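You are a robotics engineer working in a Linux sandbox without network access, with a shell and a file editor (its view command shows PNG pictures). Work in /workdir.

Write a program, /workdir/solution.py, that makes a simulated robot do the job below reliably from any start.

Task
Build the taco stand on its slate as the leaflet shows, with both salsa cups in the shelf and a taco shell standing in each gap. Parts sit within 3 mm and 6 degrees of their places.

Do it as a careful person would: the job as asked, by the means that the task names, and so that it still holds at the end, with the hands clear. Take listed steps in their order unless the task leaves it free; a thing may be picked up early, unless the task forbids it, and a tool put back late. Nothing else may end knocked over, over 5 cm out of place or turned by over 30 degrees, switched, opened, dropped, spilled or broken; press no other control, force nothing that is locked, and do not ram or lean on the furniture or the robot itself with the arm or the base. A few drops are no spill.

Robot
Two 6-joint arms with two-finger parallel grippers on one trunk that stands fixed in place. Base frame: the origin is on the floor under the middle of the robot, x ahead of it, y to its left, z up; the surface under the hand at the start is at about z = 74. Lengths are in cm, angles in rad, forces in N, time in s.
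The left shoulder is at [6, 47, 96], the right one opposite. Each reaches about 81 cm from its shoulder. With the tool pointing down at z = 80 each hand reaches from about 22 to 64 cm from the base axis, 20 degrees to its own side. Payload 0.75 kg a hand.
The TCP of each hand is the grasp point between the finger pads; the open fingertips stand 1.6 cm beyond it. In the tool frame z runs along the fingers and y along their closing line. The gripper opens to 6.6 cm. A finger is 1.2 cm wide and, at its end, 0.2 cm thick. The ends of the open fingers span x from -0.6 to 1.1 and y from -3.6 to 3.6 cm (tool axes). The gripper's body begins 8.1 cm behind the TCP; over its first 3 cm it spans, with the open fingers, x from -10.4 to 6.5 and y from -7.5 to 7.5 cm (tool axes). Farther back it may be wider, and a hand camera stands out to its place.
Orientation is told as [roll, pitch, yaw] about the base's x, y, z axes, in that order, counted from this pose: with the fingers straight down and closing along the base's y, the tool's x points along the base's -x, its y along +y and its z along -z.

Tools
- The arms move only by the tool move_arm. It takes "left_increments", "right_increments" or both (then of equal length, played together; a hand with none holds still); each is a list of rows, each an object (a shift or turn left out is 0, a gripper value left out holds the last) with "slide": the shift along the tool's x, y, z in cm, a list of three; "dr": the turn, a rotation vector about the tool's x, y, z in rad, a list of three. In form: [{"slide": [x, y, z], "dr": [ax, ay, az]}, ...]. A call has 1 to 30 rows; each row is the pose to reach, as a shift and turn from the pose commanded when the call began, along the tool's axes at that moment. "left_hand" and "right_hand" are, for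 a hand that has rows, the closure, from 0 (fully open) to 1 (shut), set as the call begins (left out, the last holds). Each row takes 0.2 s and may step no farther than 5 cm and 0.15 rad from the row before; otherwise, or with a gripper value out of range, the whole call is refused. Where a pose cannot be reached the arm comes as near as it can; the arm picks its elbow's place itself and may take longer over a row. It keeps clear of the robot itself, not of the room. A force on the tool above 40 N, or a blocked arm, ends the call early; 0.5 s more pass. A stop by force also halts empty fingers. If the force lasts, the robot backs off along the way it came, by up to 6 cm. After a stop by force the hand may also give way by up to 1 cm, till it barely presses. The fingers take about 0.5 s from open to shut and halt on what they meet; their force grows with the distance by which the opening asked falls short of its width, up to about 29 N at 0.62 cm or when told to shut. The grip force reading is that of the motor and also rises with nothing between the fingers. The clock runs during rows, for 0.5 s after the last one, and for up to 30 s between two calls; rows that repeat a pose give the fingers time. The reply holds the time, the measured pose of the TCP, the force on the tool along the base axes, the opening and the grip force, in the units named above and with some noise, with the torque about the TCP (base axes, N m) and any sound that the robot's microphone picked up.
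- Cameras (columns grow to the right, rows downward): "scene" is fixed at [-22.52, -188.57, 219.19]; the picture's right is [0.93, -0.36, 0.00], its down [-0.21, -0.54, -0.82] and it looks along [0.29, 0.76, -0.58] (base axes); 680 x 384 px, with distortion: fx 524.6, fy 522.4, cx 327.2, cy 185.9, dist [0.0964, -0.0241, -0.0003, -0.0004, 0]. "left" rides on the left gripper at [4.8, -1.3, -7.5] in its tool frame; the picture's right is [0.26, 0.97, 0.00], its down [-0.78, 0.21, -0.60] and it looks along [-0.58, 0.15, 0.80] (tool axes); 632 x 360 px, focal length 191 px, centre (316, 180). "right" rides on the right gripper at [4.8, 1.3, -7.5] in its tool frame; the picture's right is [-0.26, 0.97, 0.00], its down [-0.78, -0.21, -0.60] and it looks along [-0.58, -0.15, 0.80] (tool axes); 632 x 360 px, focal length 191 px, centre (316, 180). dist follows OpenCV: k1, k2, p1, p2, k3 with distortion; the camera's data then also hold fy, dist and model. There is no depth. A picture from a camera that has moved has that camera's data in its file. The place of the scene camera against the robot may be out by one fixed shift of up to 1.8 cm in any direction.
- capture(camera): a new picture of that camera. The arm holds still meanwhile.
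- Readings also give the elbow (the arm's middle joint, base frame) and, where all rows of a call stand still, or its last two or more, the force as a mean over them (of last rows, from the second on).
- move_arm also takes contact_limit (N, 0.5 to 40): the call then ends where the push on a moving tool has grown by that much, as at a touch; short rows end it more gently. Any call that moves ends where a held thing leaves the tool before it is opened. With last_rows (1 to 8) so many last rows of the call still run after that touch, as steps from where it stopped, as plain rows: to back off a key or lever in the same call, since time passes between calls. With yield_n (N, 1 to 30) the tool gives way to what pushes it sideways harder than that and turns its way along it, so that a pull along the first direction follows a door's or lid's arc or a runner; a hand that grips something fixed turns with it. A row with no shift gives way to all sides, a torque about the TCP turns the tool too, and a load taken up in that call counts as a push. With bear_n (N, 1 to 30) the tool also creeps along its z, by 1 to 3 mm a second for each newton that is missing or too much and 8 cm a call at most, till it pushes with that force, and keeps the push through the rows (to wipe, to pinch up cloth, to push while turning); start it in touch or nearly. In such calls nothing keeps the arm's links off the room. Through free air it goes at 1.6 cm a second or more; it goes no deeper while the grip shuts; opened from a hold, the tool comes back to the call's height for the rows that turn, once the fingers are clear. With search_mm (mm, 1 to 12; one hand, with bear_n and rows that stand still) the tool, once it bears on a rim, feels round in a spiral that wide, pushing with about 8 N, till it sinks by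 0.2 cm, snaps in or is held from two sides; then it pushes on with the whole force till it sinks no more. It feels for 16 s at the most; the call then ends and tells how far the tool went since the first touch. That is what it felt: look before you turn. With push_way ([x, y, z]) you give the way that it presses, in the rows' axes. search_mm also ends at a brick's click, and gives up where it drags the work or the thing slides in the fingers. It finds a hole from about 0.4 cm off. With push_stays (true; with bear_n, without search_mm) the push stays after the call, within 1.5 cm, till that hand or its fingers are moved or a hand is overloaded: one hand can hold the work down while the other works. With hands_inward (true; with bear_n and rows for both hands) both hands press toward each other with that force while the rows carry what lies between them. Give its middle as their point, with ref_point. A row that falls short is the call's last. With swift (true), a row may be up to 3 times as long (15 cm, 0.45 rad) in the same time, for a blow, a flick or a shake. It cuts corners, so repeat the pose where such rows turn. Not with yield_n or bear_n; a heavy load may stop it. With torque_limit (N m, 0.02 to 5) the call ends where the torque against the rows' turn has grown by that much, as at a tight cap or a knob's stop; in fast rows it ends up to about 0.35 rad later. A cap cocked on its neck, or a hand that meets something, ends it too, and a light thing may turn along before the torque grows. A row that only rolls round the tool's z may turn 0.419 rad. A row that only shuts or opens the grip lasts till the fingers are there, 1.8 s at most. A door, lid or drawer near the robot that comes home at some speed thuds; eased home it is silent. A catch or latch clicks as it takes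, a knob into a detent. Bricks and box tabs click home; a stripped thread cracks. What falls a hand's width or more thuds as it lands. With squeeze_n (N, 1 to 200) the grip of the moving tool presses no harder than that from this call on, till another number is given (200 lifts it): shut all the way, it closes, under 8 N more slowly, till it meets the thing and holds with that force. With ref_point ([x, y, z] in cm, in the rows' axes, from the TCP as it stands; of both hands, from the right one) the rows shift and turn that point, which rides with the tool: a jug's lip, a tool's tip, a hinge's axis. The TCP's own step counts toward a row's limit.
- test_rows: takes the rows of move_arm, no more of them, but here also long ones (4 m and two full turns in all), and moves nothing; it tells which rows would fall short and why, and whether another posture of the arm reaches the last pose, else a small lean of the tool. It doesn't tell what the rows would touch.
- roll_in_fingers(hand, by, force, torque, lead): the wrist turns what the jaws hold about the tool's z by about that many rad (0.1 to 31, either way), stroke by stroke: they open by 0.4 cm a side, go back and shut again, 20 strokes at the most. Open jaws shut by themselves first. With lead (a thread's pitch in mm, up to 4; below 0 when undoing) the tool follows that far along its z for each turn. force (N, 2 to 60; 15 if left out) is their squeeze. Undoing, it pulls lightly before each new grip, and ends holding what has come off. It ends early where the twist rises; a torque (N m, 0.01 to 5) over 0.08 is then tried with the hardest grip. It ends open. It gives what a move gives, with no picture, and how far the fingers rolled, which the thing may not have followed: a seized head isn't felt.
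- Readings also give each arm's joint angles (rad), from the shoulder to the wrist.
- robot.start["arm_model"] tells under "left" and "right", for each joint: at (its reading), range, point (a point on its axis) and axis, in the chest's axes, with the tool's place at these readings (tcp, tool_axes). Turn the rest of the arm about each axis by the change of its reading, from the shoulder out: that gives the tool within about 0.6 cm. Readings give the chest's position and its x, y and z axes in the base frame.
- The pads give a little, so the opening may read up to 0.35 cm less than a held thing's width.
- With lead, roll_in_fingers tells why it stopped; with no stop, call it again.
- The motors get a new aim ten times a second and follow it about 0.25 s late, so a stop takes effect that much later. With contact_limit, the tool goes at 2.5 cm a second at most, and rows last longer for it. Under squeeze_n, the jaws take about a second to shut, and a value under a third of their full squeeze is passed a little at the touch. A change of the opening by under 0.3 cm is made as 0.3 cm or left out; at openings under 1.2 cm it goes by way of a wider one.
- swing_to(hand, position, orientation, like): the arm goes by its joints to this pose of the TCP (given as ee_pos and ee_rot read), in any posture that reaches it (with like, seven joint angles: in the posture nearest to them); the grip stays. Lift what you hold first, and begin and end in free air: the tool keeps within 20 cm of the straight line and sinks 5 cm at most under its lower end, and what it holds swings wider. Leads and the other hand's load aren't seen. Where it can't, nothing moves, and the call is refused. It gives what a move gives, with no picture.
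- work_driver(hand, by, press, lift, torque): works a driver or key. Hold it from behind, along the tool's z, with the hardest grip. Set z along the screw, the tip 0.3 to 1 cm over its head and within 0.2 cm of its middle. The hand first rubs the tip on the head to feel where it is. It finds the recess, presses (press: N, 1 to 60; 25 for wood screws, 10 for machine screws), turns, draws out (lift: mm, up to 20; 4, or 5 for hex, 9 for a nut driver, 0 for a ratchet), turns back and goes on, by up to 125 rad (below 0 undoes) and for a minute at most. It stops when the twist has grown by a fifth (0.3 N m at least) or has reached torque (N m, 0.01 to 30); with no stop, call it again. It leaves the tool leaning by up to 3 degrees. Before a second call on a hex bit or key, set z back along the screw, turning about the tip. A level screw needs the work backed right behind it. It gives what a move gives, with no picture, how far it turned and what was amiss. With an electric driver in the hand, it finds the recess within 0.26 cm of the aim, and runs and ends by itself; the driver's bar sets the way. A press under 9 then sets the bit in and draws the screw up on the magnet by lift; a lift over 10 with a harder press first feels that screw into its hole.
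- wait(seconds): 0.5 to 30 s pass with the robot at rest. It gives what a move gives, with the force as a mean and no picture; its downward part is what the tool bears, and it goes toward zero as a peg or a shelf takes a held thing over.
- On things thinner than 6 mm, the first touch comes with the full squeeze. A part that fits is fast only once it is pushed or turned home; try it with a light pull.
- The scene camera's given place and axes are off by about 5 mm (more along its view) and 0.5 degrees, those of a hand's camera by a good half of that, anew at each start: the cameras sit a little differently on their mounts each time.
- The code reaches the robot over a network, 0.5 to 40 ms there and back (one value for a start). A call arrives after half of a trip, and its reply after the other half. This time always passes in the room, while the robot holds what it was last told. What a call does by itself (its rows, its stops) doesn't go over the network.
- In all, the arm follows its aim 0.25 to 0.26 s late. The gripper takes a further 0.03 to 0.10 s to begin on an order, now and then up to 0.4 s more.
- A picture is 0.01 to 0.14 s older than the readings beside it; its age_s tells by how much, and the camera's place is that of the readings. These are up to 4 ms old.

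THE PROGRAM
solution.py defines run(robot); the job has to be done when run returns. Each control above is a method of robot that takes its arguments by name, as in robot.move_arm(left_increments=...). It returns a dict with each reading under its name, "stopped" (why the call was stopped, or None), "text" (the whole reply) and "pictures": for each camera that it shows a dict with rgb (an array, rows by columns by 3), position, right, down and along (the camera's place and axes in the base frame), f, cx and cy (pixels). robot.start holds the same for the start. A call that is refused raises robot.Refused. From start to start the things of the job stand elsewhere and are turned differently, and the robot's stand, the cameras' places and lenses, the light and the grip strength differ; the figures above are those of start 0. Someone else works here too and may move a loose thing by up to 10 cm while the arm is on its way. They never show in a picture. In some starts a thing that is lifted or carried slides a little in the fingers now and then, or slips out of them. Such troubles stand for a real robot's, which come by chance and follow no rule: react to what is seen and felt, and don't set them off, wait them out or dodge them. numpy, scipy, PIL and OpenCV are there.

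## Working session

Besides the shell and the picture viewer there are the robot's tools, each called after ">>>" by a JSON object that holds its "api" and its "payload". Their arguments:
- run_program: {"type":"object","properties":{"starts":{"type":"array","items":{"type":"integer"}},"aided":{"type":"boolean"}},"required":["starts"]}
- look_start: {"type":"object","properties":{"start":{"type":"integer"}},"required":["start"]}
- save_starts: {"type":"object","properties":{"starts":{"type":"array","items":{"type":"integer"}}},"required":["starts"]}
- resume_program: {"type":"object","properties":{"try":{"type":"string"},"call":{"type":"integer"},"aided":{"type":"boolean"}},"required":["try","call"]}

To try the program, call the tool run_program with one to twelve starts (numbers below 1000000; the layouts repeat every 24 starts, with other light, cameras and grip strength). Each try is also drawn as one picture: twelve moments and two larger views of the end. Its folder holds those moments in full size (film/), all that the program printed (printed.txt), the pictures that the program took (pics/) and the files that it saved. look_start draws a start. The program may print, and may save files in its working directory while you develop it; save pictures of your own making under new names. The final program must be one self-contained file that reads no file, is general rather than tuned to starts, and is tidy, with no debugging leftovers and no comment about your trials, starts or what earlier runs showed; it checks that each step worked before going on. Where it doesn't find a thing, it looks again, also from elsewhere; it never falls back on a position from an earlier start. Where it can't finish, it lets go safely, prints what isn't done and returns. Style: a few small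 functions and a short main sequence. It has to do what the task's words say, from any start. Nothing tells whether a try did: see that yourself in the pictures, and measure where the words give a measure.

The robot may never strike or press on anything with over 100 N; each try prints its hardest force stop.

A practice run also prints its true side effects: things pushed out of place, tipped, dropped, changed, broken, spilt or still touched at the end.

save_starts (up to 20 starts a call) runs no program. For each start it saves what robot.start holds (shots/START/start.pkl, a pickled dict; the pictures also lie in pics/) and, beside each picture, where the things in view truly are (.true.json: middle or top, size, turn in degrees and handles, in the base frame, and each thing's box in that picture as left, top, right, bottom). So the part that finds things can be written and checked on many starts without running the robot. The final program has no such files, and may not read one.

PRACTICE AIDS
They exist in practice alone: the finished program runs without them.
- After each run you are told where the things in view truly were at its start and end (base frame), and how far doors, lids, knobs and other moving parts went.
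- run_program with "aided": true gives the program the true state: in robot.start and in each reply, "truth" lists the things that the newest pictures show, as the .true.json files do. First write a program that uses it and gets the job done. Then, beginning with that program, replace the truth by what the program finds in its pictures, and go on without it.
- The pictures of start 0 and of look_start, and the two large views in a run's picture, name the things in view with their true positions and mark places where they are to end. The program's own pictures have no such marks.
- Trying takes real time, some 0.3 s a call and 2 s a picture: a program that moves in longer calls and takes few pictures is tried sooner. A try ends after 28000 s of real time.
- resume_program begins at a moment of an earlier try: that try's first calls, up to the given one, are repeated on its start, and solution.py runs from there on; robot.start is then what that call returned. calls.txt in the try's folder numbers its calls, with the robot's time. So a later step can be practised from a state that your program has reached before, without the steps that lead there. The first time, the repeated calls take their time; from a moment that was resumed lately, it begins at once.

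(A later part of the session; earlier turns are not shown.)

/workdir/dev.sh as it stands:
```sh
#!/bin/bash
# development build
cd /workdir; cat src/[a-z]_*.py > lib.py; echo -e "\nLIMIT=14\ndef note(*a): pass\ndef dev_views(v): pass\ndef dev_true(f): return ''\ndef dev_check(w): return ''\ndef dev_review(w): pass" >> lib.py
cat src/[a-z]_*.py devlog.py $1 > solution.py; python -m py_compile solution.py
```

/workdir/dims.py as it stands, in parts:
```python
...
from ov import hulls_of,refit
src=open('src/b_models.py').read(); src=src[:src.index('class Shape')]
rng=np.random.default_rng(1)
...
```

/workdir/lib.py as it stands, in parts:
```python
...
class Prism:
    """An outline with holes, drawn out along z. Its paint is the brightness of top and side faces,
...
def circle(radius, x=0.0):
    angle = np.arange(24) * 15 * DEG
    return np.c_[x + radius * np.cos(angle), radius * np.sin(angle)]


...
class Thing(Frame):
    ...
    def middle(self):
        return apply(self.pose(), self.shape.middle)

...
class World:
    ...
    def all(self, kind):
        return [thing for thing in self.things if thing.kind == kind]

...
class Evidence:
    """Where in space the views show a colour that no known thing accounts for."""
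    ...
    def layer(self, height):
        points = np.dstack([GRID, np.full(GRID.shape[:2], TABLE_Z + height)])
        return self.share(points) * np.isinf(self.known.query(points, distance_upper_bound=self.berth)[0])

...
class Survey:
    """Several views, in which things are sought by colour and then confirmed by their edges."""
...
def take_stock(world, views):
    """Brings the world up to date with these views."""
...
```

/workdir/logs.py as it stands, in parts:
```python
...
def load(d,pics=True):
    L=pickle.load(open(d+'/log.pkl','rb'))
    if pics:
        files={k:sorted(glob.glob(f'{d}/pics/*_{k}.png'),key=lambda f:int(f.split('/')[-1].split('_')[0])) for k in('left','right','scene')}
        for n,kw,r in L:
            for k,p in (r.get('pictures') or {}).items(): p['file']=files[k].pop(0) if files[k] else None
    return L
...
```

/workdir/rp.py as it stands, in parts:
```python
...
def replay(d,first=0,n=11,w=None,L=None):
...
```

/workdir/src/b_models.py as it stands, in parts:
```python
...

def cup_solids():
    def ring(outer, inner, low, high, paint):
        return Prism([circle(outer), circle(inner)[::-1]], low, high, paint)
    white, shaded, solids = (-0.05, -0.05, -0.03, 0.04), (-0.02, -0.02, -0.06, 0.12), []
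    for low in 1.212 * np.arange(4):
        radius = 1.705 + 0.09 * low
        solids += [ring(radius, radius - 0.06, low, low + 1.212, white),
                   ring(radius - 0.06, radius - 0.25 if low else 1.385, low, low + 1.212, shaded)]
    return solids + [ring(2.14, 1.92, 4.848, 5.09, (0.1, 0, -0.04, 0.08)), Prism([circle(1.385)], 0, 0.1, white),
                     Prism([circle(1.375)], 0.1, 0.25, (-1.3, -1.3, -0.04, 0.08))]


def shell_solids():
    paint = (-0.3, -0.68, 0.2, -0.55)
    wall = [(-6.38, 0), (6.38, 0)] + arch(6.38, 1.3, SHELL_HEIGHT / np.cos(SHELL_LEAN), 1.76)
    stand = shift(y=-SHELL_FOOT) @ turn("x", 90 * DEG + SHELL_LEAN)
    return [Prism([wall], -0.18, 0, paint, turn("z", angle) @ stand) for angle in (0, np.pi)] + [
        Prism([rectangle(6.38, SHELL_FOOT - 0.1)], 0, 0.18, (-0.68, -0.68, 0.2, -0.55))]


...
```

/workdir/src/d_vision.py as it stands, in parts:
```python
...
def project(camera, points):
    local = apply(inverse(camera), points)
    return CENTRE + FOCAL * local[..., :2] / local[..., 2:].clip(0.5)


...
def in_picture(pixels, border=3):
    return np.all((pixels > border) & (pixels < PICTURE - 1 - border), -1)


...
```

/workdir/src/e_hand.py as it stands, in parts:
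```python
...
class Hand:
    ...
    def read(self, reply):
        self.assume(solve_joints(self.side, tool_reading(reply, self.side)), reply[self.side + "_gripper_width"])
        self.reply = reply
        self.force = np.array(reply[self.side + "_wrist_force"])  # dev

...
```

```bash
cd /workdir; cat devlog.py; cat cupfit2.py; cat rp.py; cat fin.py; cat tl.sh tb.sh; cat ov.py
```

```text
# ================= development wrapper (not part of the final program)
import pickle, time, traceback
LIMIT = 14
class Recorder:
    def __init__(s, robot):
        s.robot, s.Refused, s.log, s.t0, s.notes, s.views = robot, robot.Refused, [], time.time(), [], []
        s.start = s.last = robot.start; s.truth = robot.start.get('truth'); s.log.append(('start', {}, s.pack(robot.start))); s.now = 0; s.shots = 0; s.fresh = []
    def pack(s, r):
        r = dict(r)
        if r.get('pictures'):
            r['pictures'] = {k: {**p, 'rgb': None} for k, p in r['pictures'].items()}
        return r
    def __getattr__(s, name):
        def call(**kw):
            r = getattr(s.robot, name)(**kw); s.log.append((name, kw, s.pack(r)))
            if r.get('truth'): s.truth = r['truth']
            s.now = r.get('time_s', s.now)
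            if name != 'capture': s.last = r; s.fresh = []
            else: s.fresh = s.fresh + (r.get('truth') or [])
            if r.get('stopped'): note('STOPPED', r['stopped'])
            if 'heard' in r.get('text', ''): note('SOUND', [l for l in r['text'].split('\n') if 'heard' in l])
            return r
        return call
REC = None
OFFLINE = False
KIND = {'slate base': 'slate', 'slotted rail': 'rail', 'green divider': 'divider', 'red cup shelf': 'shelf', 'salsa cup': 'cup', 'taco shell': 'shell'}
def note(*a):
    line = ('[%d %.0fs] ' % (len(REC.log) - 1, REC.now) if REC else '') + ' '.join(' '.join(map(str, a)).split(' '))
    line = line.replace('  ', ' ').replace('  ', ' ').replace('[ ', '[')
    if REC: REC.notes.append(line)
    if OFFLINE or not REC: print(line)
def dev_views(views):
    for k, v in enumerate(views):
        REC.views.append((len(REC.log) - len(views) + k, v.camera, [(t.kind, t.pose(), v.matches[t] and v.matches[t].quality) for t in v.matches], [(h.tool.pose(), h.opening) for h in v.world.hands]))
def dev_true(f):
    S = [t for t in REC.fresh if t['name'] == 'slate base']; P = [t for t in REC.fresh if KIND.get(t['name']) == f.part.kind]
    if not S or not P: return ''
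    T = shift(*S[0]['centre'][:2], 74) @ turn('z', S[0]['yaw'] * DEG); T = T @ turn('z', np.pi * (T[1, 0] > 0)) @ f.local
    mid = apply(f.offset(), f.part.shape.middle)
    t = min(P, key=lambda t: norm(apply(inverse(T), np.array(t['centre'])) - mid)); p = apply(inverse(T), np.array(t['centre']))
    return 'TRUE %s err %s tilt %s' % (p - f.part.shape.middle, mid - p, t['tilt'])
def dev_check(world):
    T = {(t['name'], tuple(t['centre'])) for n, kw, r in REC.log for t in r.get('truth') or []}; out = []
    for t in world.things:
        c = [norm(apply(t.pose(), t.shape.middle) - p) for n, p in T if KIND.get(n) == t.kind]
        if c: out.append((round(float(min(c)), 1), t.kind))
    return max(out, default='')
_run = run
def run(robot):
    global REC
    np.set_printoptions(precision=2, suppress=True, linewidth=200)
    REC = Recorder(robot)
    try: _run(REC)
    except Exception: print(traceback.format_exc().strip().split('\n')[-1][:200]); note(traceback.format_exc())
    print('calls', len(REC.log), 'wall %.0f sim %.0f' % (time.time() - REC.t0, REC.now), 'done', sum('DONE' in n for n in REC.notes))
    if not OFFLINE:
        with open('log.pkl', 'wb') as f: pickle.dump(REC.log, f)
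        with open('views.pkl', 'wb') as f: pickle.dump(REC.views, f)
        with open('notes.txt', 'w') as f: f.write('\n'.join(REC.notes) + '\n')
def dev_review(world):
    T = {}
    for n, kw, r in REC.log[-14:]:
        for t in r.get('truth') or []: T[(t['name'], tuple(t['centre']))] = t
    S = [t for t in T.values() if t['name'] == 'slate base']
    if not S: return
    P = shift(*S[0]['centre'][:2], 74) @ turn('z', S[0]['yaw'] * DEG); P = P @ turn('z', np.pi * (P[1, 0] > 0)); out = []
    for seat in SEATS:
        mid = apply(seat.local, SHAPES[seat.kind].middle); c = [apply(inverse(P), np.array(t['centre'])) - mid for t in T.values() if KIND.get(t['name']) == seat.kind]
        est = [apply(inverse(world.slate.pose()), t.middle()) - mid for t in world.things if t.seat is seat]
        out.append('%s%.2f/%.2f' % (seat.kind[0], min(map(norm, c), default=9), norm(est[0]) if est else 9))
    note('REVIEW true/est', *out); print(*[o.split('/')[0] for o in out])
import pickle,sys
from lib import *
from multiprocessing import Pool
np.set_printoptions(precision=3,suppress=True,linewidth=200)
D=pickle.load(open('tmp/cupdata.pkl','rb'))
for o in D:
    o['hs']=[(h,T,.15) for tool,op in o['tools'] for h,T in gripper_hulls(tool,op)[:4]]
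    o['c']=np.array(min(o['cups'],key=lambda c:norm(np.array(c)-min(o['tools'],key=lambda t:norm(t[0][:3,3]-[TAB_X,0,6]))[0][:3,3]))); o['rgb']=o['rgb'].astype(np.float32)
def cup(r0=1.6,r1=2.1,t=.22,rb=1.385,zb=.25,zr=4.86,N=6,wall=-.15,inner=-.15,step=.12,dark=-1.3,top=.1,ro=2.02,ri=1.86,zt=5.0):
    def ring(outer,inner,low,high,paint): return Prism([circle(outer),circle(inner)[::-1]],low,high,paint)
    zs=np.linspace(0,zr,N+1); S=[]
    for k,(a,b) in enumerate(zip(zs,zs[1:])):
        r=r0+(r1-r0)*k/(N-1); sh=inner-step*(N-1-k)
        S+=[ring(r,r-t+.05,a,b,(wall,wall,-.03,.04)),ring(r-t+.05,r-t if a else rb,a,b,(sh,sh,-.04,.08))]
    return Shape(S+[ring(ro,ri,zr,zt,(top,top-.1,-.04,.08)),Prism([circle(rb)],0,.1,(wall,wall,-.03,.04)),Prism([circle(rb-.01)],.1,zb,(dark,dark,-.04,.08))])
def errs(shape,free):
    out=[]
    for o in D:
        others=[(SHAPES[k],P) for k,P in o['stand']]; T=shift(*o['c'][:2],1.6); F=T@shift(z=4)
        def ea(m):
            moved=[(shape,m@T)]; return visible_edges(o['cam'],moved,moved+others,o['hs'])
        f=match_edges(o['rgb'],o['cam'],F,spread(.25,.25,.25 if free else .01,.3,.3,.1),ea)
        away=unit((F[:3,3]-o['cam'][:3,3])*[1,1,0]); el=np.degrees(np.arcsin(unit(o['cam'][:3,3]-F[:3,3])[2]))
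        out.append([o['side']=='left',el,f.quality,f.twist[:3]@away,np.cross(away,f.twist[:3])[2],f.twist[2],f.count] if f else [np.nan]*7)
    return np.array(out)
def table(shape):
    for free in(0,1):
        E=errs(shape,free)
        for name,m in(('left',E[:,0]==1),('right low',(E[:,0]==0)&(E[:,1]<50)),('right mid',(E[:,0]==0)&(E[:,1]>=50)&(E[:,1]<68)),('right top',(E[:,0]==0)&(E[:,1]>=68))):
            print('free' if free else 'fix ',name.ljust(10),m.sum(),'q %.2f n %d'%(E[m,2].mean(),E[m,6].mean()),'away/side/z mean',E[m,3:6].mean(0),'std',E[m,3:6].std(0))
def cost(P):
    s=cup(**P); c=[]
    for free in(0,1):
        E=errs(s,free); E=np.where(np.isnan(E),.2,E); c.append(np.sqrt(np.mean(np.sum(E[:,3:6]**2,1).clip(0,.16))))
    return np.mean(c)-.15*E[:,2].mean()
if __name__=='__main__':
    print('now'); table(SHAPES['cup']); P=dict(r0=1.65,r1=2.1,t=.22,rb=1.385,zb=.25,zr=4.86,wall=-.15,inner=-.15,step=.12,top=.1,ro=2.02,ri=1.86,zt=5.0); print('new'); table(cup(**P))
    steps=dict(r1=.03,zt=.04,ro=.04,ri=.04,zr=.06,inner=.15,wall=.15,r0=.05,t=.04,top=.1,rb=.03,zb=.08)
    with Pool(2) as pool:
        best=cost(P)
        for rnd in range(2):
            for k,d in steps.items():
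                C=[{**P,k:round(P[k]+s*d,3)} for s in(-1,1)]; r=pool.map(cost,C)
                if min(r)<best-.0005: best=min(r); P=C[int(np.argmin(r))]
            print(rnd,'%.4f'%best,P,flush=True)
    table(cup(**P))
"""recorded tours of new runs -> world with views"""
from lib import *
import logs,glob,pickle,time,sys
from mont import mont
np.set_printoptions(precision=2,suppress=True,linewidth=200)
KIND={'slate base':'slate','slotted rail':'rail','green divider':'divider','red cup shelf':'shelf','salsa cup':'cup','taco shell':'shell'}
def replay(d,first=0,n=11,w=None,L=None):
    L=L or logs.load(d); R=type('R',(),{})(); R.start=L[0][2]
    if w is None: w=World(); [Hand(R,w,s) for s in('left','right')]
    H={h.side:h for h in w.hands}; V=[]; TT={}
    for name,kw,r in L[max(first,1):]:
        if name=='capture':
            V.append(View(H[kw['camera']],logs.pic(r['pictures'][kw['camera']])))
            if first==0: V[-1].find_fingers()
            for t in r.get('truth') or []:
                if t['name'] in KIND: TT[(KIND[t['name']],*t['centre'])]=t
            if len(V)==n: break
        else:
            for h in H.values(): h.read(r)
    return w,V,TT
def draw(v,things=None,scale=1.0):
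    im=cv2.resize(v.rgb[:,:,::-1].astype(np.uint8),None,fx=scale,fy=scale,interpolation=cv2.INTER_CUBIC)
    B=[t.body() for t in v.world.things]
    for t in things or v.world.things:
        e=visible_edges(v.camera,[t.body()],B,v.hulls); m=v.matches.get(t)
        for u in e.pixels: cv2.circle(im,tuple(int(x) for x in np.round(((u+.5)*scale-.5)*8)),5,(255,0,255) if m and m.quality>GOOD_MATCH[t.kind] else (0,255,255),-1,cv2.LINE_AA,3)
    return cv2.rotate(im,cv2.ROTATE_180)
def errors(w,TT):
    out=[]
    for k in TT:
        c=[norm(apply(t.pose(),t.shape.middle)-k[1:]) for t in w.all(k[0])]; out.append((round(min(c,default=99),1),k))
    return sorted(out)[::-1]
if __name__=='__main__':
    for d in sys.argv[1:]:
        w,V,TT=replay(d); t0=time.time(); take_stock(w,V); L=w.all('leaflet')[0]
        print(d,missing(w),[(e,k[0]) for e,k in errors(w,TT)[:2]],'leaflet',L.middle(),'t %.0f'%(time.time()-t0),flush=True)
"""true final offsets in the slate frame (x along, y across), with the slate's yaw refined"""
from lib import *
import pickle,sys,glob
np.set_printoptions(precision=2,suppress=True,linewidth=220,floatmode='fixed',sign=' ')
KIND={'slate base':'slate','slotted rail':'rail','green divider':'divider','red cup shelf':'shelf','salsa cup':'cup','taco shell':'shell'}
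def final(d):
    L=pickle.load(open(d+'/log.pkl','rb')); seen=[]
    for n,kw,r in L[::-1]:
        for t in r.get('truth') or []:
            if t['name'] in KIND and not any(s['name']==t['name'] and norm(np.subtract(s['centre'],t['centre']))<1.5 for s in seen): seen.append(t)
    S=[t for t in seen if t['name']=='slate base'][0]; best=None
    for dy in np.linspace(-.5,.5,21):
        P=shift(*S['centre'][:2],74)@turn('z',(S['yaw']+dy)*DEG); P=P@turn('z',np.pi*(P[1,0]>0)); E=[]
        for seat in SEATS:
            mid=apply(seat.local,SHAPES[seat.kind].middle); E.append(min((apply(inverse(P),np.array(t['centre']))-mid for t in seen if KIND[t['name']]==seat.kind),key=norm))
        E=np.array(E); c=np.var(E[2:8,1])+(dy/10)**2*.3
        if best is None or c<best[0]: best=(c,E,P)
    return best[1:]
if __name__=='__main__':
    A=[]
    for d in sys.argv[1:]:
        E,P=final(d); E[norm(E)>1]=np.nan; A.append(E)
        print(d[-7:],'x',(E[:,0]*100).round().astype(int).clip(-99,99),'y',(E[:,1]*100).round().astype(int).clip(-99,99),'max %.2f'%np.nanmax(norm(E[:,:2])))
    A=np.array(A)
    for k in(0,1,2): print('mean',np.nanmean(A[...,k],0)); print('std ',np.nanstd(A[...,k],0))
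#!/bin/bash
# tl.sh run n : last n note lines
grep -v '^ \|^$\|Traceback' runs/$1/notes.txt | tail -${2:-8} | cut -c1-${3:-200}
#!/bin/bash
# tb.sh run pattern before after cols
grep -v '^ \|^$\|Traceback' runs/$1/notes.txt | grep -B${3:-3} -A${4:-1} -- "$2" | cut -c1-${5:-220}
"""overlay: python ov.py run call [kinds] -> tmp/ov.png"""
import sys,pickle,cv2,numpy as np
from lib import *
import logs
def getview(d,call):
    V=pickle.load(open(f'runs/{d}/views.pkl','rb')); L=logs.load(f'runs/{d}')
    v=min(V,key=lambda v:abs(v[0]-call)); n,kw,r=L[v[0]]
    side=kw['camera']; return v,side,logs.pic(r['pictures'][side])['rgb']
def refit(rgb,cam,things,hulls,it=1):
    things=[[k,T,q] for k,T,q in things]
    for t in things*it:
        others=[(SHAPES[k],T) for k,T,q in things if T is not t[1]]
        def ea(m):
            moved=[(SHAPES[t[0]],m@t[1])]; return visible_edges(cam,moved,moved+others,hulls)
        f=match_edges(rgb.astype(np.float32),cam,t[1],spread(.1,.1,.1,.7,.7,.7),ea)
        if f: t[1]=t[1]@from_twist(f.twist); t[2]=f.quality
    return things
def hulls_of(v): return [(h,T,0.15) for tool,o in v[3] for h,T in gripper_hulls(tool,o)[:4]]
def draw(rgb,cam,things,hulls,kinds,W=1100,H=700,pad=12):
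    bodies=[(SHAPES[k],T) for k,T,q in things]; pts=[]
    for (k,T,q),b in zip(things,bodies):
        if k in kinds: pts.append(visible_edges(cam,[b],bodies,hulls).pixels)
    P=np.concatenate(pts); lo=(P.min(0)-pad).clip(0).astype(int); hi=np.minimum(P.max(0)+pad,PICTURE).astype(int)
    s=min(W/(hi-lo)[0],H/(hi-lo)[1]); crop=rgb[lo[1]:hi[1],lo[0]:hi[0]].astype(np.float32); crop=(255*(crop/np.percentile(crop,99.5)).clip(0,1)**0.7).astype(np.uint8)
    im=cv2.resize(crop[:,:,::-1],None,fx=s,fy=s,interpolation=cv2.INTER_CUBIC)
    for p in P: cv2.circle(im,tuple(((p-lo+.5)*s).astype(int)),1,(255,255,0),-1)
    return cv2.rotate(im,cv2.ROTATE_180)
def sheet(ims,name='tmp/ov.png',cols=2):
    h=max(i.shape[0] for i in ims); w=max(i.shape[1] for i in ims)
    ims=[cv2.copyMakeBorder(i,0,h-i.shape[0],0,w-i.shape[1],cv2.BORDER_CONSTANT) for i in ims]
    while len(ims)%cols: ims.append(ims[0]*0)
    cv2.imwrite(name,np.vstack([np.hstack(ims[k:k+cols]) for k in range(0,len(ims),cols)]))
if __name__=='__main__':
    ims=[]
    for a in sys.argv[2:]:
        d,call=a.split(':'); v,side,rgb=getview(d,int(call)); hs=hulls_of(v); th=refit(rgb,v[1],v[2],hs,2)
        print(a,side,[(k,q and round(q,2)) for k,T,q in th if k in sys.argv[1].split(',')])
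        ims.append(draw(rgb,v[1],th,hs,sys.argv[1].split(','),*((1300,450) if 'rail' in sys.argv[1] else (650,450))))
    sheet(ims,cols=1 if 'rail' in sys.argv[1] else 2)
```

```bash
cd /workdir; ./tb.sh 018_start91 TROUBLE 8 2 200 | head -70
```

```text
[109 228s] off [0.06 -0.02 1.33] [-0.17 -0.1 -0.1 ] TRUE [0.04 0.1 1.2 ] err [0.01 -0.11 0.13] tilt 1
[110 229s] press [0. 0. 0.68] w 0.00 [-0.03 0. 0.73] [-0.25 0.15 0.2 ] F [-7. 3.2 4.1]
[111 230s] press [0.02 -0. 0.08] w 0.00 [0.23 -0.05 0.6 ] [-0.18 -0.29 0.07] F [-9.1 5.6 4.6]
[112 234s] press [-0.1 0.02 0.15] w 0.20 [0.3 -0.01 0.6 ] [-0.05 -0.5 0.34] F [0.9 -1.8 7.6]
[114 242s] press [-0.25 0.03 0.15] w 0.35 [0.1 -0.06 0.88] [-0.08 -0.67 0.22] F [5.7 -4.6 -4.5]
[116 251s] press [-0.3 0.06 0.43] w 0.50 [-0.01 -0.17 0.64] [-0.36 -0.26 0.12] F [-2.9 0.7 3.3]
[119 252s] look | r sla0.62/211 rai0.55/191 | l sla0.70/102 rai0.20/280
[119 252s] off [0.07 -0.03 0.72] [-0.48 -0.66 0.21] TRUE [0.04 0.1 0.6 ] err [0. -0.11 0.12] tilt 1
[119 252s] TROUBLE the rail does not go in
[137 289s] STOCK missing [] open 14 (1.2, 'rail')
[137 289s] PLAN rail [38.87 37.57 98.84] left 0.0 tilt 42 w 0.8 right 0.2 tilt 29 w 0.8 meet left 2.9 tilt 42 w 0.8 meet
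--
[531 969s] press [0.09 -0.03 -0.25] w 0.00 [-0.08 0. -0.02] [-0.1 0.37 -0.06] F [2.1 0.3 5.2]
[534 969s] look | l sla0.55/36 div0.66/98 she0.73/107 div0.57/89 | r sla0.41/75 rai0.63/22 rai0.43/59 she0.56/217 div0.55/35 div0.64/53 div0.66/19
[534 969s] off [-0.09 0.01 -0.01] [-0.08 0.38 -0.1 ] TRUE [-0.2 0.04 0. ] err [0.11 -0.02 -0.01] tilt 0
[538 973s] look | l sla0.53/44 div0.71/97 she0.72/150 div0.58/87 | r sla0.52/107 rai0.62/37 rai0.47/116 she0.58/198 div0.56/72 div0.60/68 div0.56/62
[538 973s] SET shelf [-0.07 0.03 -0.02] [-0.27 -0.16 -0.05] TRUE [-0.2 0.04 0. ] err [0.13 -0. -0.02] tilt 0
[539 977s] DONE shelf
[539 977s] PLAN cup [30.02 -19.35 76.53] right 0.3 tilt 42 w 4.2 right 1.4 tilt 42 w 4.2
[542 988s] look | r cup0.25/47
[542 988s] TROUBLE the cup is not where it was
[569 1035s] STOCK missing [] open 6 (0.3, 'slate')
[569 1035s] PLAN cup [49.24 -37.32 76.51] right 0.3 tilt 42 w 4.2 right 1.4 tilt 42 w 4.2
--
[603 1084s] look | l she0.58/93 sla0.59/30 div0.58/106 div0.52/107 cup0.50/23 | r rai0.59/108 sla0.49/30 she0.59/230 div0.40/47 div0.31/15 cup0.48/45
[603 1084s] off [-0.01 -0.04 0.2 ] [-0.87 1.45 -0.01] TRUE [0.1 -0. 0.16] err [-0.04 -0. 0.04] tilt 2
[607 1088s] look | l she0.61/99 sla0.61/30 div0.60/106 div0.53/105 cup0.72/58 | r rai0.52/86 sla0.54/27 she0.57/195 div0.57/52 div0.38/30 div0.62/78 div0.61/100 div0.64/25 cup0.59/54
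[607 1088s] SET cup [-0.01 -0.03 -0.01] [0. 0.31 -0.01] TRUE [0.03 -0.07 -0.04] err [-0.03 0.04 0.04] tilt 0
[609 1094s] DONE cup
[609 1094s] PLAN cup [29.84 -19.39 76.53] right 0.0 tilt 14 w 4.2 right 0.8 tilt 14 w 4.2
[612 1106s] look | r cup0.65/77
[615 1109s] look | r cup0.01/67
[615 1109s] TROUBLE the cup is not where it was
[643 1158s] shows cup [(0.01, 133), (0.04, 44), (0.01, 32)]
[643 1158s] seek cup 2 1.81 [38.47 -23.09 73.95]
```

```bash
cd /workdir; ./tb.sh 018_start104 TROUBLE 8 3 200 | head -50; for s in 90 91 93 94 95 96 97 99 102 104 109 121; do echo $s $(grep -c TROUBLE runs/018_start$s/notes.txt) $(grep -c PLAN runs/018_start$s/notes.txt) $(tail -1 runs/018_start$s/notes.txt | cut -c1-15); done
```

```text
[381 686s] centre [-0.02 -0.09 -0. ] -> [-0. 0.06 0.24] [0.39 -0.75 -0.15]
[382 688s] centre [0. -0.06 -0. ] -> [-0.03 0.03 0.26] [0.35 -0.65 -0.14]
[384 688s] look | l she0.61/88 sla0.55/33 div0.57/101 div0.50/101 cup0.61/23 | r rai0.56/115 sla0.58/35 she0.59/184 div0.45/66 cup0.48/51
[384 688s] off [-0.04 0.04 0.25] [0.55 -1. -0.24] TRUE [-0.24 0.04 0.26] err [0.15 -0.03 -0. ] tilt 0
[385 689s] centre [0.04 -0.04 -0. ] -> [-0.04 0.03 0.27] [0.55 -1. -0.24]
[389 693s] look | l she0.62/91 sla0.55/33 div0.59/102 div0.52/99 cup0.70/60 | r rai0.55/96 sla0.59/39 div0.21/31 she0.53/165 div0.47/83 div0.48/110 cup0.55/72
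[389 693s] SET cup [-0.08 -0.04 0.02] [0.18 -0.22 -0.16] TRUE [-0.24 0.04 -0.04] err [0.15 -0.08 0.07] tilt 0
[391 699s] DONE cup
[391 699s] TROUBLE a cup is not to be found
[418 745s] seek cup 12 0.64 [39.39 12.06 74. ]
[418 745s] seek cup 36 0.79 [86.43 -23.65 78.8 ]
[418 745s] STOCK missing ['cup'] open 5 (0.8, 'slate')
[442 791s] seek cup 12 0.51 [74.51 13.99 74.02]
[442 791s] seek cup 36 0.81 [86.23 -23.76 78.56]
[442 791s] STOCK missing ['cup'] open 5 (0.8, 'slate')
[466 842s] shows slate [(0.4, 248), (0.45, 207), (0.38, 200)]
[466 842s] shows divider [(0.32, 86), (0.42, 85), (0.4, 82)]
[466 842s] seek cup 12 0.52 [82.58 -19.1 73.97]
[466 842s] seek cup 36 0.72 [86.25 -23.73 78.63]
[466 842s] STOCK missing ['cup'] open 5 (0.8, 'slate')
[466 842s] TROUBLE a cup is not to be found
[492 900s] seek cup 10 1.90 [27.14 -22.42 73.98]
[492 900s] STOCK missing [] open 5 (0.8, 'slate')
[492 900s] PLAN cup [27.12 -22.41 76.54] right 0.0 tilt 0 w 4.2 right 0.8 tilt 0 w 4.2
--
[681 1201s] off [-0. 0. 0.1] [-0.08 0.85 0.35] TRUE [0.07 0.03 0.12] err [-0.03 -0.02 -0.02] tilt 1
[682 1202s] centre [0. -0. 0.12] -> [0.01 0.01 0.24] [-0.08 0.85 0.4 ]
[686 1206s] look | l sla0.54/43 she0.55/74 div0.50/61 she0.50/247 cup0.60/36 she0.47/239 cup0.43/51 she0.26/95 | r sla0.32/74 rai0.46/66 rai0.47/82 she0.50/168 she0.58/151 she0.53/211 div0.25/77 div0.
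[686 1206s] SET shell [0.02 -0.07 -0. ] [0.04 0.16 1. ] TRUE [0.09 -0.07 0.02] err [-0.06 0. -0.02] tilt 0
[688 1214s] DONE shell
[688 1214s] PLAN shell [49.63 -32.25 77.07] right 0.0 tilt 16 w 0.2 right 1.3 tilt 16 w 0.2
[691 1222s] look | r she0.60/251
[694 1226s] look | r she0.11/259
[694 1226s] TROUBLE the shell is not where it was
[722 1272s] shows divider [(0.24, 46), (0.22, 34)]
[722 1272s] shows divider [(0.39, 42), (0.42, 31), (0.24, 23)]
[722 1272s] shows divider [(0.42, 81), (0.31, 79), (0.31, 17)]
90 0 14 [601 1055s] REV
91 3 17 [858 1510s] REV
93 1 15 [620 1069s] REV
94 0 15 [738 1230s] REV
95 0 18 [811 1394s] REV
96 0 14 [599 1046s] REV
97 1 15 [647 1106s] REV
99 10 9 [360 663s] TROU
102 1 15 [615 1058s] REV
104 3 15 [768 1351s] REV
109 0 15 [674 1124s] REV
121 0 15 [708 1162s] REV
```

```bash
cd /workdir; cp -r src tmp/src_v3; head -20 runs/018_start104/notes.txt | cut -c1-200; grep -n "cup" runs/018_start104/notes.txt | grep -v "look\|off\|centre" | head -20 | cut -c1-200; python - <<'E'
import pickle
L=pickle.load(open('runs/018_start104/log.pkl','rb'))
seen=set()
for i,(n,kw,r) in enumerate(L):
    for t in r.get('truth') or []:
        if t['name']=='salsa cup':
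            k=tuple(round(x) for x in t['centre'])
            if k not in seen: seen.add(k); print(i,t['centre'],t['tilt'])
E
cat logs.py
```

```text
[28 46s] seek slate 2 1.48 [43.91 7.19 73.33]
[28 46s] seek rail 2 1.37 [26.36 -0.07 73.94]
[28 46s] seek divider 2 1.35 [44.76 36.07 74.07]
[28 46s] seek shelf 2 1.50 [26.3 35.07 73.99]
[28 46s] seek shell 2 1.47 [49.25 -16.93 73.95]
[28 46s] seek shell 2 1.54 [39.81 -23.36 73.99]
[28 46s] seek shell 2 1.64 [49.47 -32.15 74.01]
[28 46s] seek shell 2 1.47 [48.38 -41.99 73.97]
[28 46s] seek cup 12 1.74 [30.88 -36.57 73.94]
[28 46s] seek cup 12 0.87 [26.23 40. 74.01]
[28 46s] seek cup 36 0.62 [86.98 -26.27 78.6 ]
[28 46s] STOCK missing ['cup'] open 14 (1.1, 'divider')
[52 98s] seek cup 12 0.75 [26.81 29.56 74.01]
[52 98s] seek cup 36 0.68 [87.59 -24.06 78.37]
[52 98s] STOCK missing ['cup'] open 14 (1.0, 'divider')
[76 147s] seek cup 12 0.77 [27.94 28.54 74. ]
[76 147s] seek cup 36 0.66 [87.85 -24.17 78.45]
[76 147s] STOCK missing ['cup'] open 14 (1.0, 'divider')
[76 147s] PLAN rail [28.35 -0.53 76.71] left 0.1 tilt 14 w 0.8 left 0.9 tilt 14 w 0.8
[78 167s] look | l sla0.65/167 rai0.33/165 rai0.58/226 rai0.48/162
9:[28 46s] seek cup 12 1.74 [30.88 -36.57 73.94]
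10:[28 46s] seek cup 12 0.87 [26.23 40. 74.01]
11:[28 46s] seek cup 36 0.62 [86.98 -26.27 78.6 ]
12:[28 46s] STOCK missing ['cup'] open 14 (1.1, 'divider')
13:[52 98s] seek cup 12 0.75 [26.81 29.56 74.01]
14:[52 98s] seek cup 36 0.68 [87.59 -24.06 78.37]
15:[52 98s] STOCK missing ['cup'] open 14 (1.0, 'divider')
16:[76 147s] seek cup 12 0.77 [27.94 28.54 74. ]
17:[76 147s] seek cup 36 0.66 [87.85 -24.17 78.45]
18:[76 147s] STOCK missing ['cup'] open 14 (1.0, 'divider')
184:[352 639s] PLAN cup [30.9 -36.69 76.52] right 0.1 tilt 14 w 4.2 right 0.9 tilt 14 w 4.2
209:[389 693s] SET cup [-0.08 -0.04 0.02] [0.18 -0.22 -0.16] TRUE [-0.24 0.04 -0.04] err [0.15 -0.08 0.07] tilt 0
210:[391 699s] DONE cup
211:[391 699s] TROUBLE a cup is not to be found
212:[418 745s] seek cup 12 0.64 [39.39 12.06 74. ]
213:[418 745s] seek cup 36 0.79 [86.43 -23.65 78.8 ]
214:[418 745s] STOCK missing ['cup'] open 5 (0.8, 'slate')
215:[442 791s] seek cup 12 0.51 [74.51 13.99 74.02]
216:[442 791s] seek cup 36 0.81 [86.23 -23.76 78.56]
217:[442 791s] STOCK missing ['cup'] open 5 (0.8, 'slate')
0 [30.6, -36.4, 76.5] 0
0 [26.6, -22.2, 76.5] 0
361 [30.6, -36.4, 79.5] 0
363 [48.4, -5.5, 85.1] 1
367 [48.6, -5.5, 82.1] 0
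370 [48.4, -5.5, 80.9] 1
371 [48.5, -5.5, 80.1] 1
373 [48.5, -5.5, 78.9] 1
374 [48.6, -5.5, 78.4] 0
375 [48.5, -5.5, 78.4] 0
500 [26.8, -22.2, 79.5] 0
502 [37.9, -3.5, 85.2] 2
506 [38.1, -3.6, 82.1] 0
509 [38.1, -3.6, 81.1] 1
510 [38.1, -3.6, 80.3] 1
512 [38.1, -3.7, 79.1] 0
514 [38.0, -3.7, 78.5] 1
import pickle,cv2,numpy as np,glob,re
def load(d,pics=True):
    L=pickle.load(open(d+'/log.pkl','rb'))
    if pics:
        files={k:sorted(glob.glob(f'{d}/pics/*_{k}.png'),key=lambda f:int(f.split('/')[-1].split('_')[0])) for k in('left','right','scene')}
        for n,kw,r in L:
            for k,p in (r.get('pictures') or {}).items(): p['file']=files[k].pop(0) if files[k] else None
    return L
def pic(p): return {**p,'rgb':cv2.imread(p['file'])[:,:,::-1].copy()}
def up(p): return cv2.rotate(cv2.imread(p['file']),cv2.ROTATE_180)
```

```bash
cd /workdir; export OMP_NUM_THREADS=1; python - <<'E'
import re
s=open('src/b_models.py').read()
a=s.index('def cup_solids'); b=s.index('def shell_solids')
new='''def cup_solids():
    """Stacked rings. The inside gets darker toward the floor."""
    def ring(outer, inner, low, high, paint):
        return Prism([circle(outer), circle(inner)[::-1]], low, high, paint)
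    white = (0, 0, -0.03, 0.04)
    solids = [ring(2.06, 1.82, 4.98, 5.08, (0.1, 0, -0.04, 0.08)), Prism([circle(1.385)], 0, 0.1, white),
              Prism([circle(1.375)], 0.1, 0.33, (-1.3, -1.3, -0.04, 0.08))]
    for k in range(6):
        radius, low, shade = 1.6 + 0.106 * k, 0.83 * k, 0.12 * (k - 5)
        solids += [ring(radius, radius - 0.21, low, low + 0.83, white),
                   ring(radius - 0.21, radius - 0.26 if k else 1.385, low, low + 0.83, (shade, shade, -0.04, 0.08))]
    return solids


'''
open('src/b_models.py','w').write(s[:a]+new+s[b:])
E
./dev.sh; cat > t13.py <<'E'
from rp import *
d=sys.argv[1]
w,V,TT=replay(d); take_stock(w,V)
for t in w.all('cup'): w.things.remove(t)
S=Survey(V); ev=Evidence(S,'hollow')
lay=ev.layer(4.98)
print(w.all('leaflet')[0].middle())
im=cv2.resize((lay[::-1,::-1].T[::1]*255).clip(0,255).astype(np.uint8),None,fx=3,fy=3,interpolation=cv2.INTER_NEAREST)
cv2.imwrite('tmp/lay.png',im)
ims=[]
for v,m in zip(V,S.maps):
    p=project(v.camera,np.array([26.6,-22.2,77.]))
    if in_picture(p):
        lo=(p-50).clip(0).astype(int); a=v.rgb[lo[1]:lo[1]+100,lo[0]:lo[0]+100,::-1].astype(np.uint8); h=m['hollow'][lo[1]:lo[1]+100,lo[0]:lo[0]+100]; dk=m['dark'][lo[1]:lo[1]+100,lo[0]:lo[0]+100]
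        f=lambda h:cv2.cvtColor((np.nan_to_num(h,nan=.3)*255).astype(np.uint8),cv2.COLOR_GRAY2BGR)
        ims.append(cv2.resize(np.vstack([cv2.resize(x,(100,100)) for x in(a,f(dk),f(h))]),None,fx=2,fy=2))
cv2.imwrite('tmp/c.png',np.hstack(ims))
E
python t13.py runs/018_start104 | tail -3
```

```text
[72.45 -6.22 87.11]
```

View /workdir/tmp/c.png

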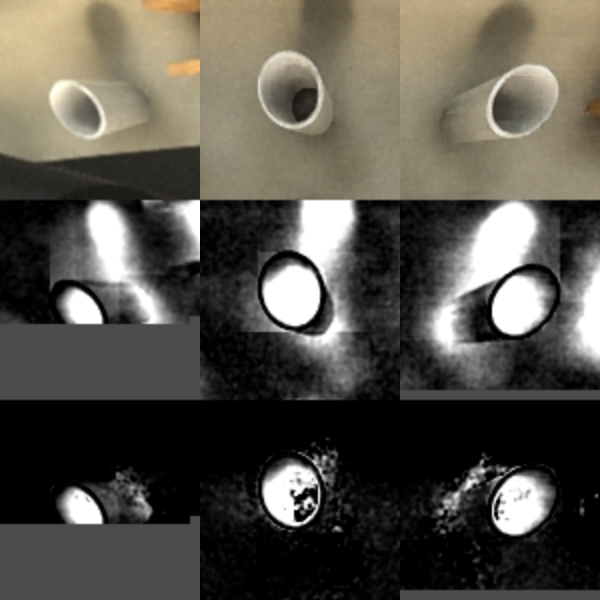

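View /workdir/tmp/lay.png

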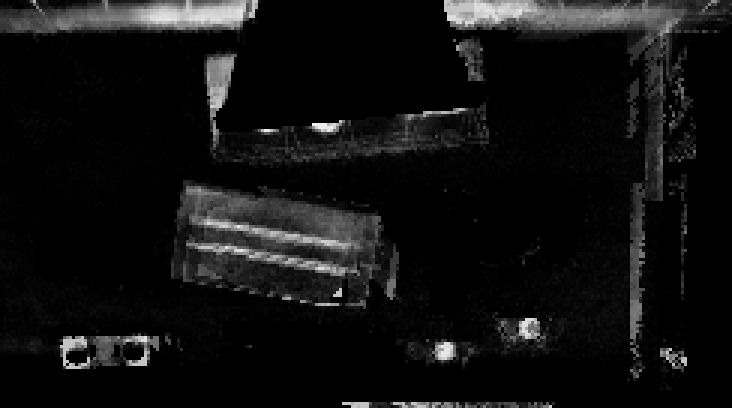

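```bash
cd /workdir; grep -v '^ \|^$' runs/018_start91/notes.txt | sed -n '12,75p' | cut -c1-170 | grep -v "look"; grep -v '^ \|^$' runs/018_start91/notes.txt | awk '/^\[137/,/DONE/' | cut -c1-170 | grep -v look
```

```text
[28 45s] PLAN rail [37.39 0.33 76.69] right 0.3 tilt 30 w 0.8 left 2.8 tilt 42 w 0.8 meet
[37 70s] shut rail right off [0.01 0.03 0.06] [-0.09 -0.09 0.13] width 0.72 F [0.8 1.8 -0.1]
[50 92s] shut rail left off [0.04 0.09 0.01] [-0.1 0.18 0.11] width 0.7 F [-0.6 -1.9 0.3]
[61 119s] off [0.04 0.54 4.54] [0.28 -1.01 1.46] TRUE [-0.09 0.76 4.5 ] err [0.1 -0.23 0.04] tilt 1
[64 122s] off [0.04 0.12 1.41] [0.42 0.13 0.35] TRUE [-0.03 0.23 1.3 ] err [0.07 -0.12 0.11] tilt 0
[65 123s] press [0. 0. 0.76] w 0.00 [0.11 0.03 0.92] [0.19 0.11 0.08] F [-6.3 3.3 1.5]
[66 124s] press [-0.05 -0.02 0.27] w 0.00 [0.18 0.12 0.93] [-0.07 -0.31 0.22] F [0. -1.3 4.3]
[67 129s] press [-0.14 -0.07 0.48] w 0.20 [0.04 0.01 1.01] [-0. -0.29 0.26] F [3.5 -3.1 -2.6]
[69 136s] press [-0.16 -0.08 0.56] w 0.35 [0.02 -0.23 0.63] [-0.35 -0.2 0.04] F [-3.4 0.9 5.1]
[70 137s] press [-0.17 0.04 -0.02] w 0.00 [0.18 -0.14 0.64] [-0.38 -0.31 0.24] F [-12.7 6.7 7.5]
[71 142s] press [-0.26 0.11 0.19] w 0.20 [0.23 -0.13 0.66] [-0.35 -0.63 0.24] F [2. -1.3 9.8]
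[73 150s] press [-0.37 0.17 0.21] w 0.35 [0.11 -0.18 0.69] [0.05 -0.36 0.1 ] F [-0.8 -1.8 -0.4]
[75 160s] press [-0.43 0.26 0.24] w 0.50 [0.28 -0.15 0.69] [0.13 -0.43 -0.06] F [-3.1 -1.5 2.5]
[78 160s] off [0.21 -0.08 0.54] [-0.09 0.33 0.29] TRUE [0.14 0.08 0.4 ] err [0.08 -0.16 0.14] tilt 1
[81 162s] off [0.02 0.13 1.28] [-0.19 0.37 0.26] TRUE [-0. 0.32 1.2 ] err [0.03 -0.19 0.08] tilt 1
[82 164s] press [0. 0. 0.63] w 0.00 [0.12 0.02 0.97] [-0.15 -0.12 0.03] F [0.6 0.3 2.8]
[83 165s] press [-0.06 -0.01 0.32] w 0.00 [0.14 0.04 0.95] [-0.16 -0.31 -0.05] F [-2.6 2.1 5. ]
[84 170s] press [-0.13 -0.03 0.5 ] w 0.20 [0.02 0.07 1.02] [0.42 -0.07 0.19] F [3.5 -3.3 -2.9]
[85 176s] press [-0.14 -0.06 0.57] w 0.35 [0.12 -0.13 0.68] [0.11 -0.28 0.11] F [1.3 -2.3 1.2]
[86 177s] press [-0.2 0. 0.03] w 0.00 [0.11 -0.14 0.67] [-0.17 -0.2 0.13] F [-8.9 5.4 6.5]
[87 182s] press [-0.25 0.07 0.22] w 0.20 [0.14 -0.13 0.71] [-0.1 -0.53 0.06] F [-1.4 -0.8 5.6]
[89 189s] press [-0.32 0.13 0.26] w 0.35 [0.13 -0.12 0.69] [-0.1 -0.42 0.17] F [-1.4 -1.8 3.7]
[91 199s] press [-0.39 0.19 0.24] w 0.50 [0.09 -0.17 0.7 ] [-0.11 -0.45 -0.02] F [-4.2 0.2 5.5]
[94 200s] off [0.07 -0.09 0.7 ] [-0.21 0.08 0.12] TRUE [0.04 0.1 0.6 ] err [0.03 -0.19 0.1 ] tilt 1
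[97 202s] off [0.06 -0.05 1.09] [0.11 -0.06 0.12] TRUE [0.04 0.1 1. ] err [0.02 -0.16 0.09] tilt 0
[98 203s] press [0. 0. 0.44] w 0.00 [0.05 -0.02 0.58] [-0.18 0.04 0.24] F [-8.2 3.5 0.9]
[99 204s] press [-0.02 0.01 -0.07] w 0.00 [0.14 -0.05 0.59] [-0.26 -0.08 0.15] F [-14.1 10.6 9.5]
[100 209s] press [-0.09 0.04 0.14] w 0.20 [0.16 -0.06 0.64] [-0.28 -0.47 0.11] F [-2.6 1.2 7.1]
[101 215s] press [-0.17 0.07 0.19] w 0.35 [0.15 -0.04 0.63] [-0.15 -0.42 0.22] F [-3.8 1.8 6.7]
[103 225s] press [-0.25 0.08 0.18] w 0.50 [0.06 -0.09 0.69] [-0.22 -0.46 -0.03] F [-1.3 -1. 3.3]
[106 226s] off [0.03 -0.04 0.58] [-0.37 0.66 0.12] TRUE [0.04 0.1 0.5 ] err [0.01 -0.13 0.08] tilt 1
[109 228s] off [0.06 -0.02 1.33] [-0.17 -0.1 -0.1 ] TRUE [0.04 0.1 1.2 ] err [0.01 -0.11 0.13] tilt 1
[110 229s] press [0. 0. 0.68] w 0.00 [-0.03 0. 0.73] [-0.25 0.15 0.2 ] F [-7. 3.2 4.1]
[111 230s] press [0.02 -0. 0.08] w 0.00 [0.23 -0.05 0.6 ] [-0.18 -0.29 0.07] F [-9.1 5.6 4.6]
[112 234s] press [-0.1 0.02 0.15] w 0.20 [0.3 -0.01 0.6 ] [-0.05 -0.5 0.34] F [0.9 -1.8 7.6]
[114 242s] press [-0.25 0.03 0.15] w 0.35 [0.1 -0.06 0.88] [-0.08 -0.67 0.22] F [5.7 -4.6 -4.5]
[116 251s] press [-0.3 0.06 0.43] w 0.50 [-0.01 -0.17 0.64] [-0.36 -0.26 0.12] F [-2.9 0.7 3.3]
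[119 252s] off [0.07 -0.03 0.72] [-0.48 -0.66 0.21] TRUE [0.04 0.1 0.6 ] err [0. -0.11 0.12] tilt 1
[119 252s] TROUBLE the rail does not go in
[137 289s] STOCK missing [] open 14 (1.2, 'rail')
[137 289s] PLAN rail [38.87 37.57 98.84] left 0.0 tilt 42 w 0.8 right 0.2 tilt 29 w 0.8 meet left 2.9 tilt 42 w 0.8 meet
[147 309s] shut rail right off [0. 0.05 -0.05] [0.12 -0.06 -0.01] width 0.72 F [2.8 0.6 0.6]
[164 336s] shut rail left off [-0.1 0.08 -0.05] [-0.15 -0.21 0.31] width 0.72 F [-0.4 -0.9 0. ]
[137 289s] STOCK missing [] open 14 (1.2, 'rail')
[137 289s] PLAN rail [38.87 37.57 98.84] left 0.0 tilt 42 w 0.8 right 0.2 tilt 29 w 0.8 meet left 2.9 tilt 42 w 0.8 meet
[147 309s] shut rail right off [0. 0.05 -0.05] [0.12 -0.06 -0.01] width 0.72 F [2.8 0.6 0.6]
[164 336s] shut rail left off [-0.1 0.08 -0.05] [-0.15 -0.21 0.31] width 0.72 F [-0.4 -0.9 0. ]
[175 362s] off [-0.34 0.34 4.59] [0.21 -0.8 -0.58] TRUE [-0.48 0.5 4.5 ] err [0.11 -0.18 0.09] tilt 1
[178 365s] off [0.12 -0.07 1.43] [-0.72 -0.06 0.01] TRUE [0.05 0.16 1.4 ] err [0.07 -0.2 0.03] tilt 1
[179 366s] press [0. 0. 0.78] w 0.00 [0.11 -0.02 0.83] [-0.53 -0.25 0.34] F [0.6 0.1 2.5]
[180 368s] press [-0.05 0.01 0.18] w 0.00 [0.27 0.04 0.91] [-0.07 -0.81 0.11] F [1.1 0. 2.9]
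[181 372s] press [-0.19 -0.01 0.46] w 0.20 [-0.03 -0.04 0.86] [-0.33 -0.18 0.5 ] F [-0.8 0.5 -0.6]
[183 380s] press [-0.17 0.01 0.41] w 0.35 [0.18 0.14 0.86] [-0.12 -0.47 0.43] F [-3.9 2.2 3.4]
[185 389s] press [-0.26 -0.06 0.41] w 0.50 [-0.12 -0.25 0.94] [-0.28 -0.22 -0.09] F [-2.8 1.5 -1.2]
[188 390s] off [-0.07 -0.12 1.01] [-0.63 -0.63 0.36] TRUE [-0.2 0.01 0.9 ] err [0.1 -0.11 0.11] tilt 1
[191 391s] off [-0.03 -0.07 1.18] [-0.28 0.25 0.22] TRUE [-0.07 0.08 1.1 ] err [0.05 -0.15 0.08] tilt 1
[192 392s] press [0. 0. 0.53] w 0.00 [0.18 0.04 0.83] [-0.17 -0.25 0.26] F [-5.6 4.6 3.4]
[193 394s] press [-0.09 -0.02 0.18] w 0.00 [0.34 0.14 0.86] [-0.29 -0.93 0.45] F [3.1 -1.5 7.7]
[194 398s] press [-0.24 -0.09 0.41] w 0.20 [-0.05 -0.06 0.96] [-0.03 -0.25 0.23] F [3.9 -2.4 -2.2]
[195 405s] press [-0.22 -0.06 0.51] w 0.35 [0.03 -0.12 0.59] [-0.17 -0.38 0.1 ] F [-1.1 0.7 1.2]
[196 406s] press [-0.23 0. -0.06] w 0.00 [0.07 -0.12 0.35] [-0.1 -0.45 -0.05] F [-5.6 2. 3.7]
[197 411s] press [-0.27 0.06 -0.1 ] w 0.20 [0.03 -0.11 0.06] [-0.09 -0.29 0.17] F [0.2 -1.2 4.1]
[200 412s] off [-0.04 -0.11 0.07] [-0.28 -0.25 0.04] TRUE [-0.1 -0.01 0. ] err [0.05 -0.09 0.07] tilt 0
[204 415s] SET rail [0. -0.08 0.07] [0.3 0.13 0.03] TRUE [-0. -0.04 0. ] err [0.01 -0.05 0.07] tilt 0
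[206 421s] DONE rail
```

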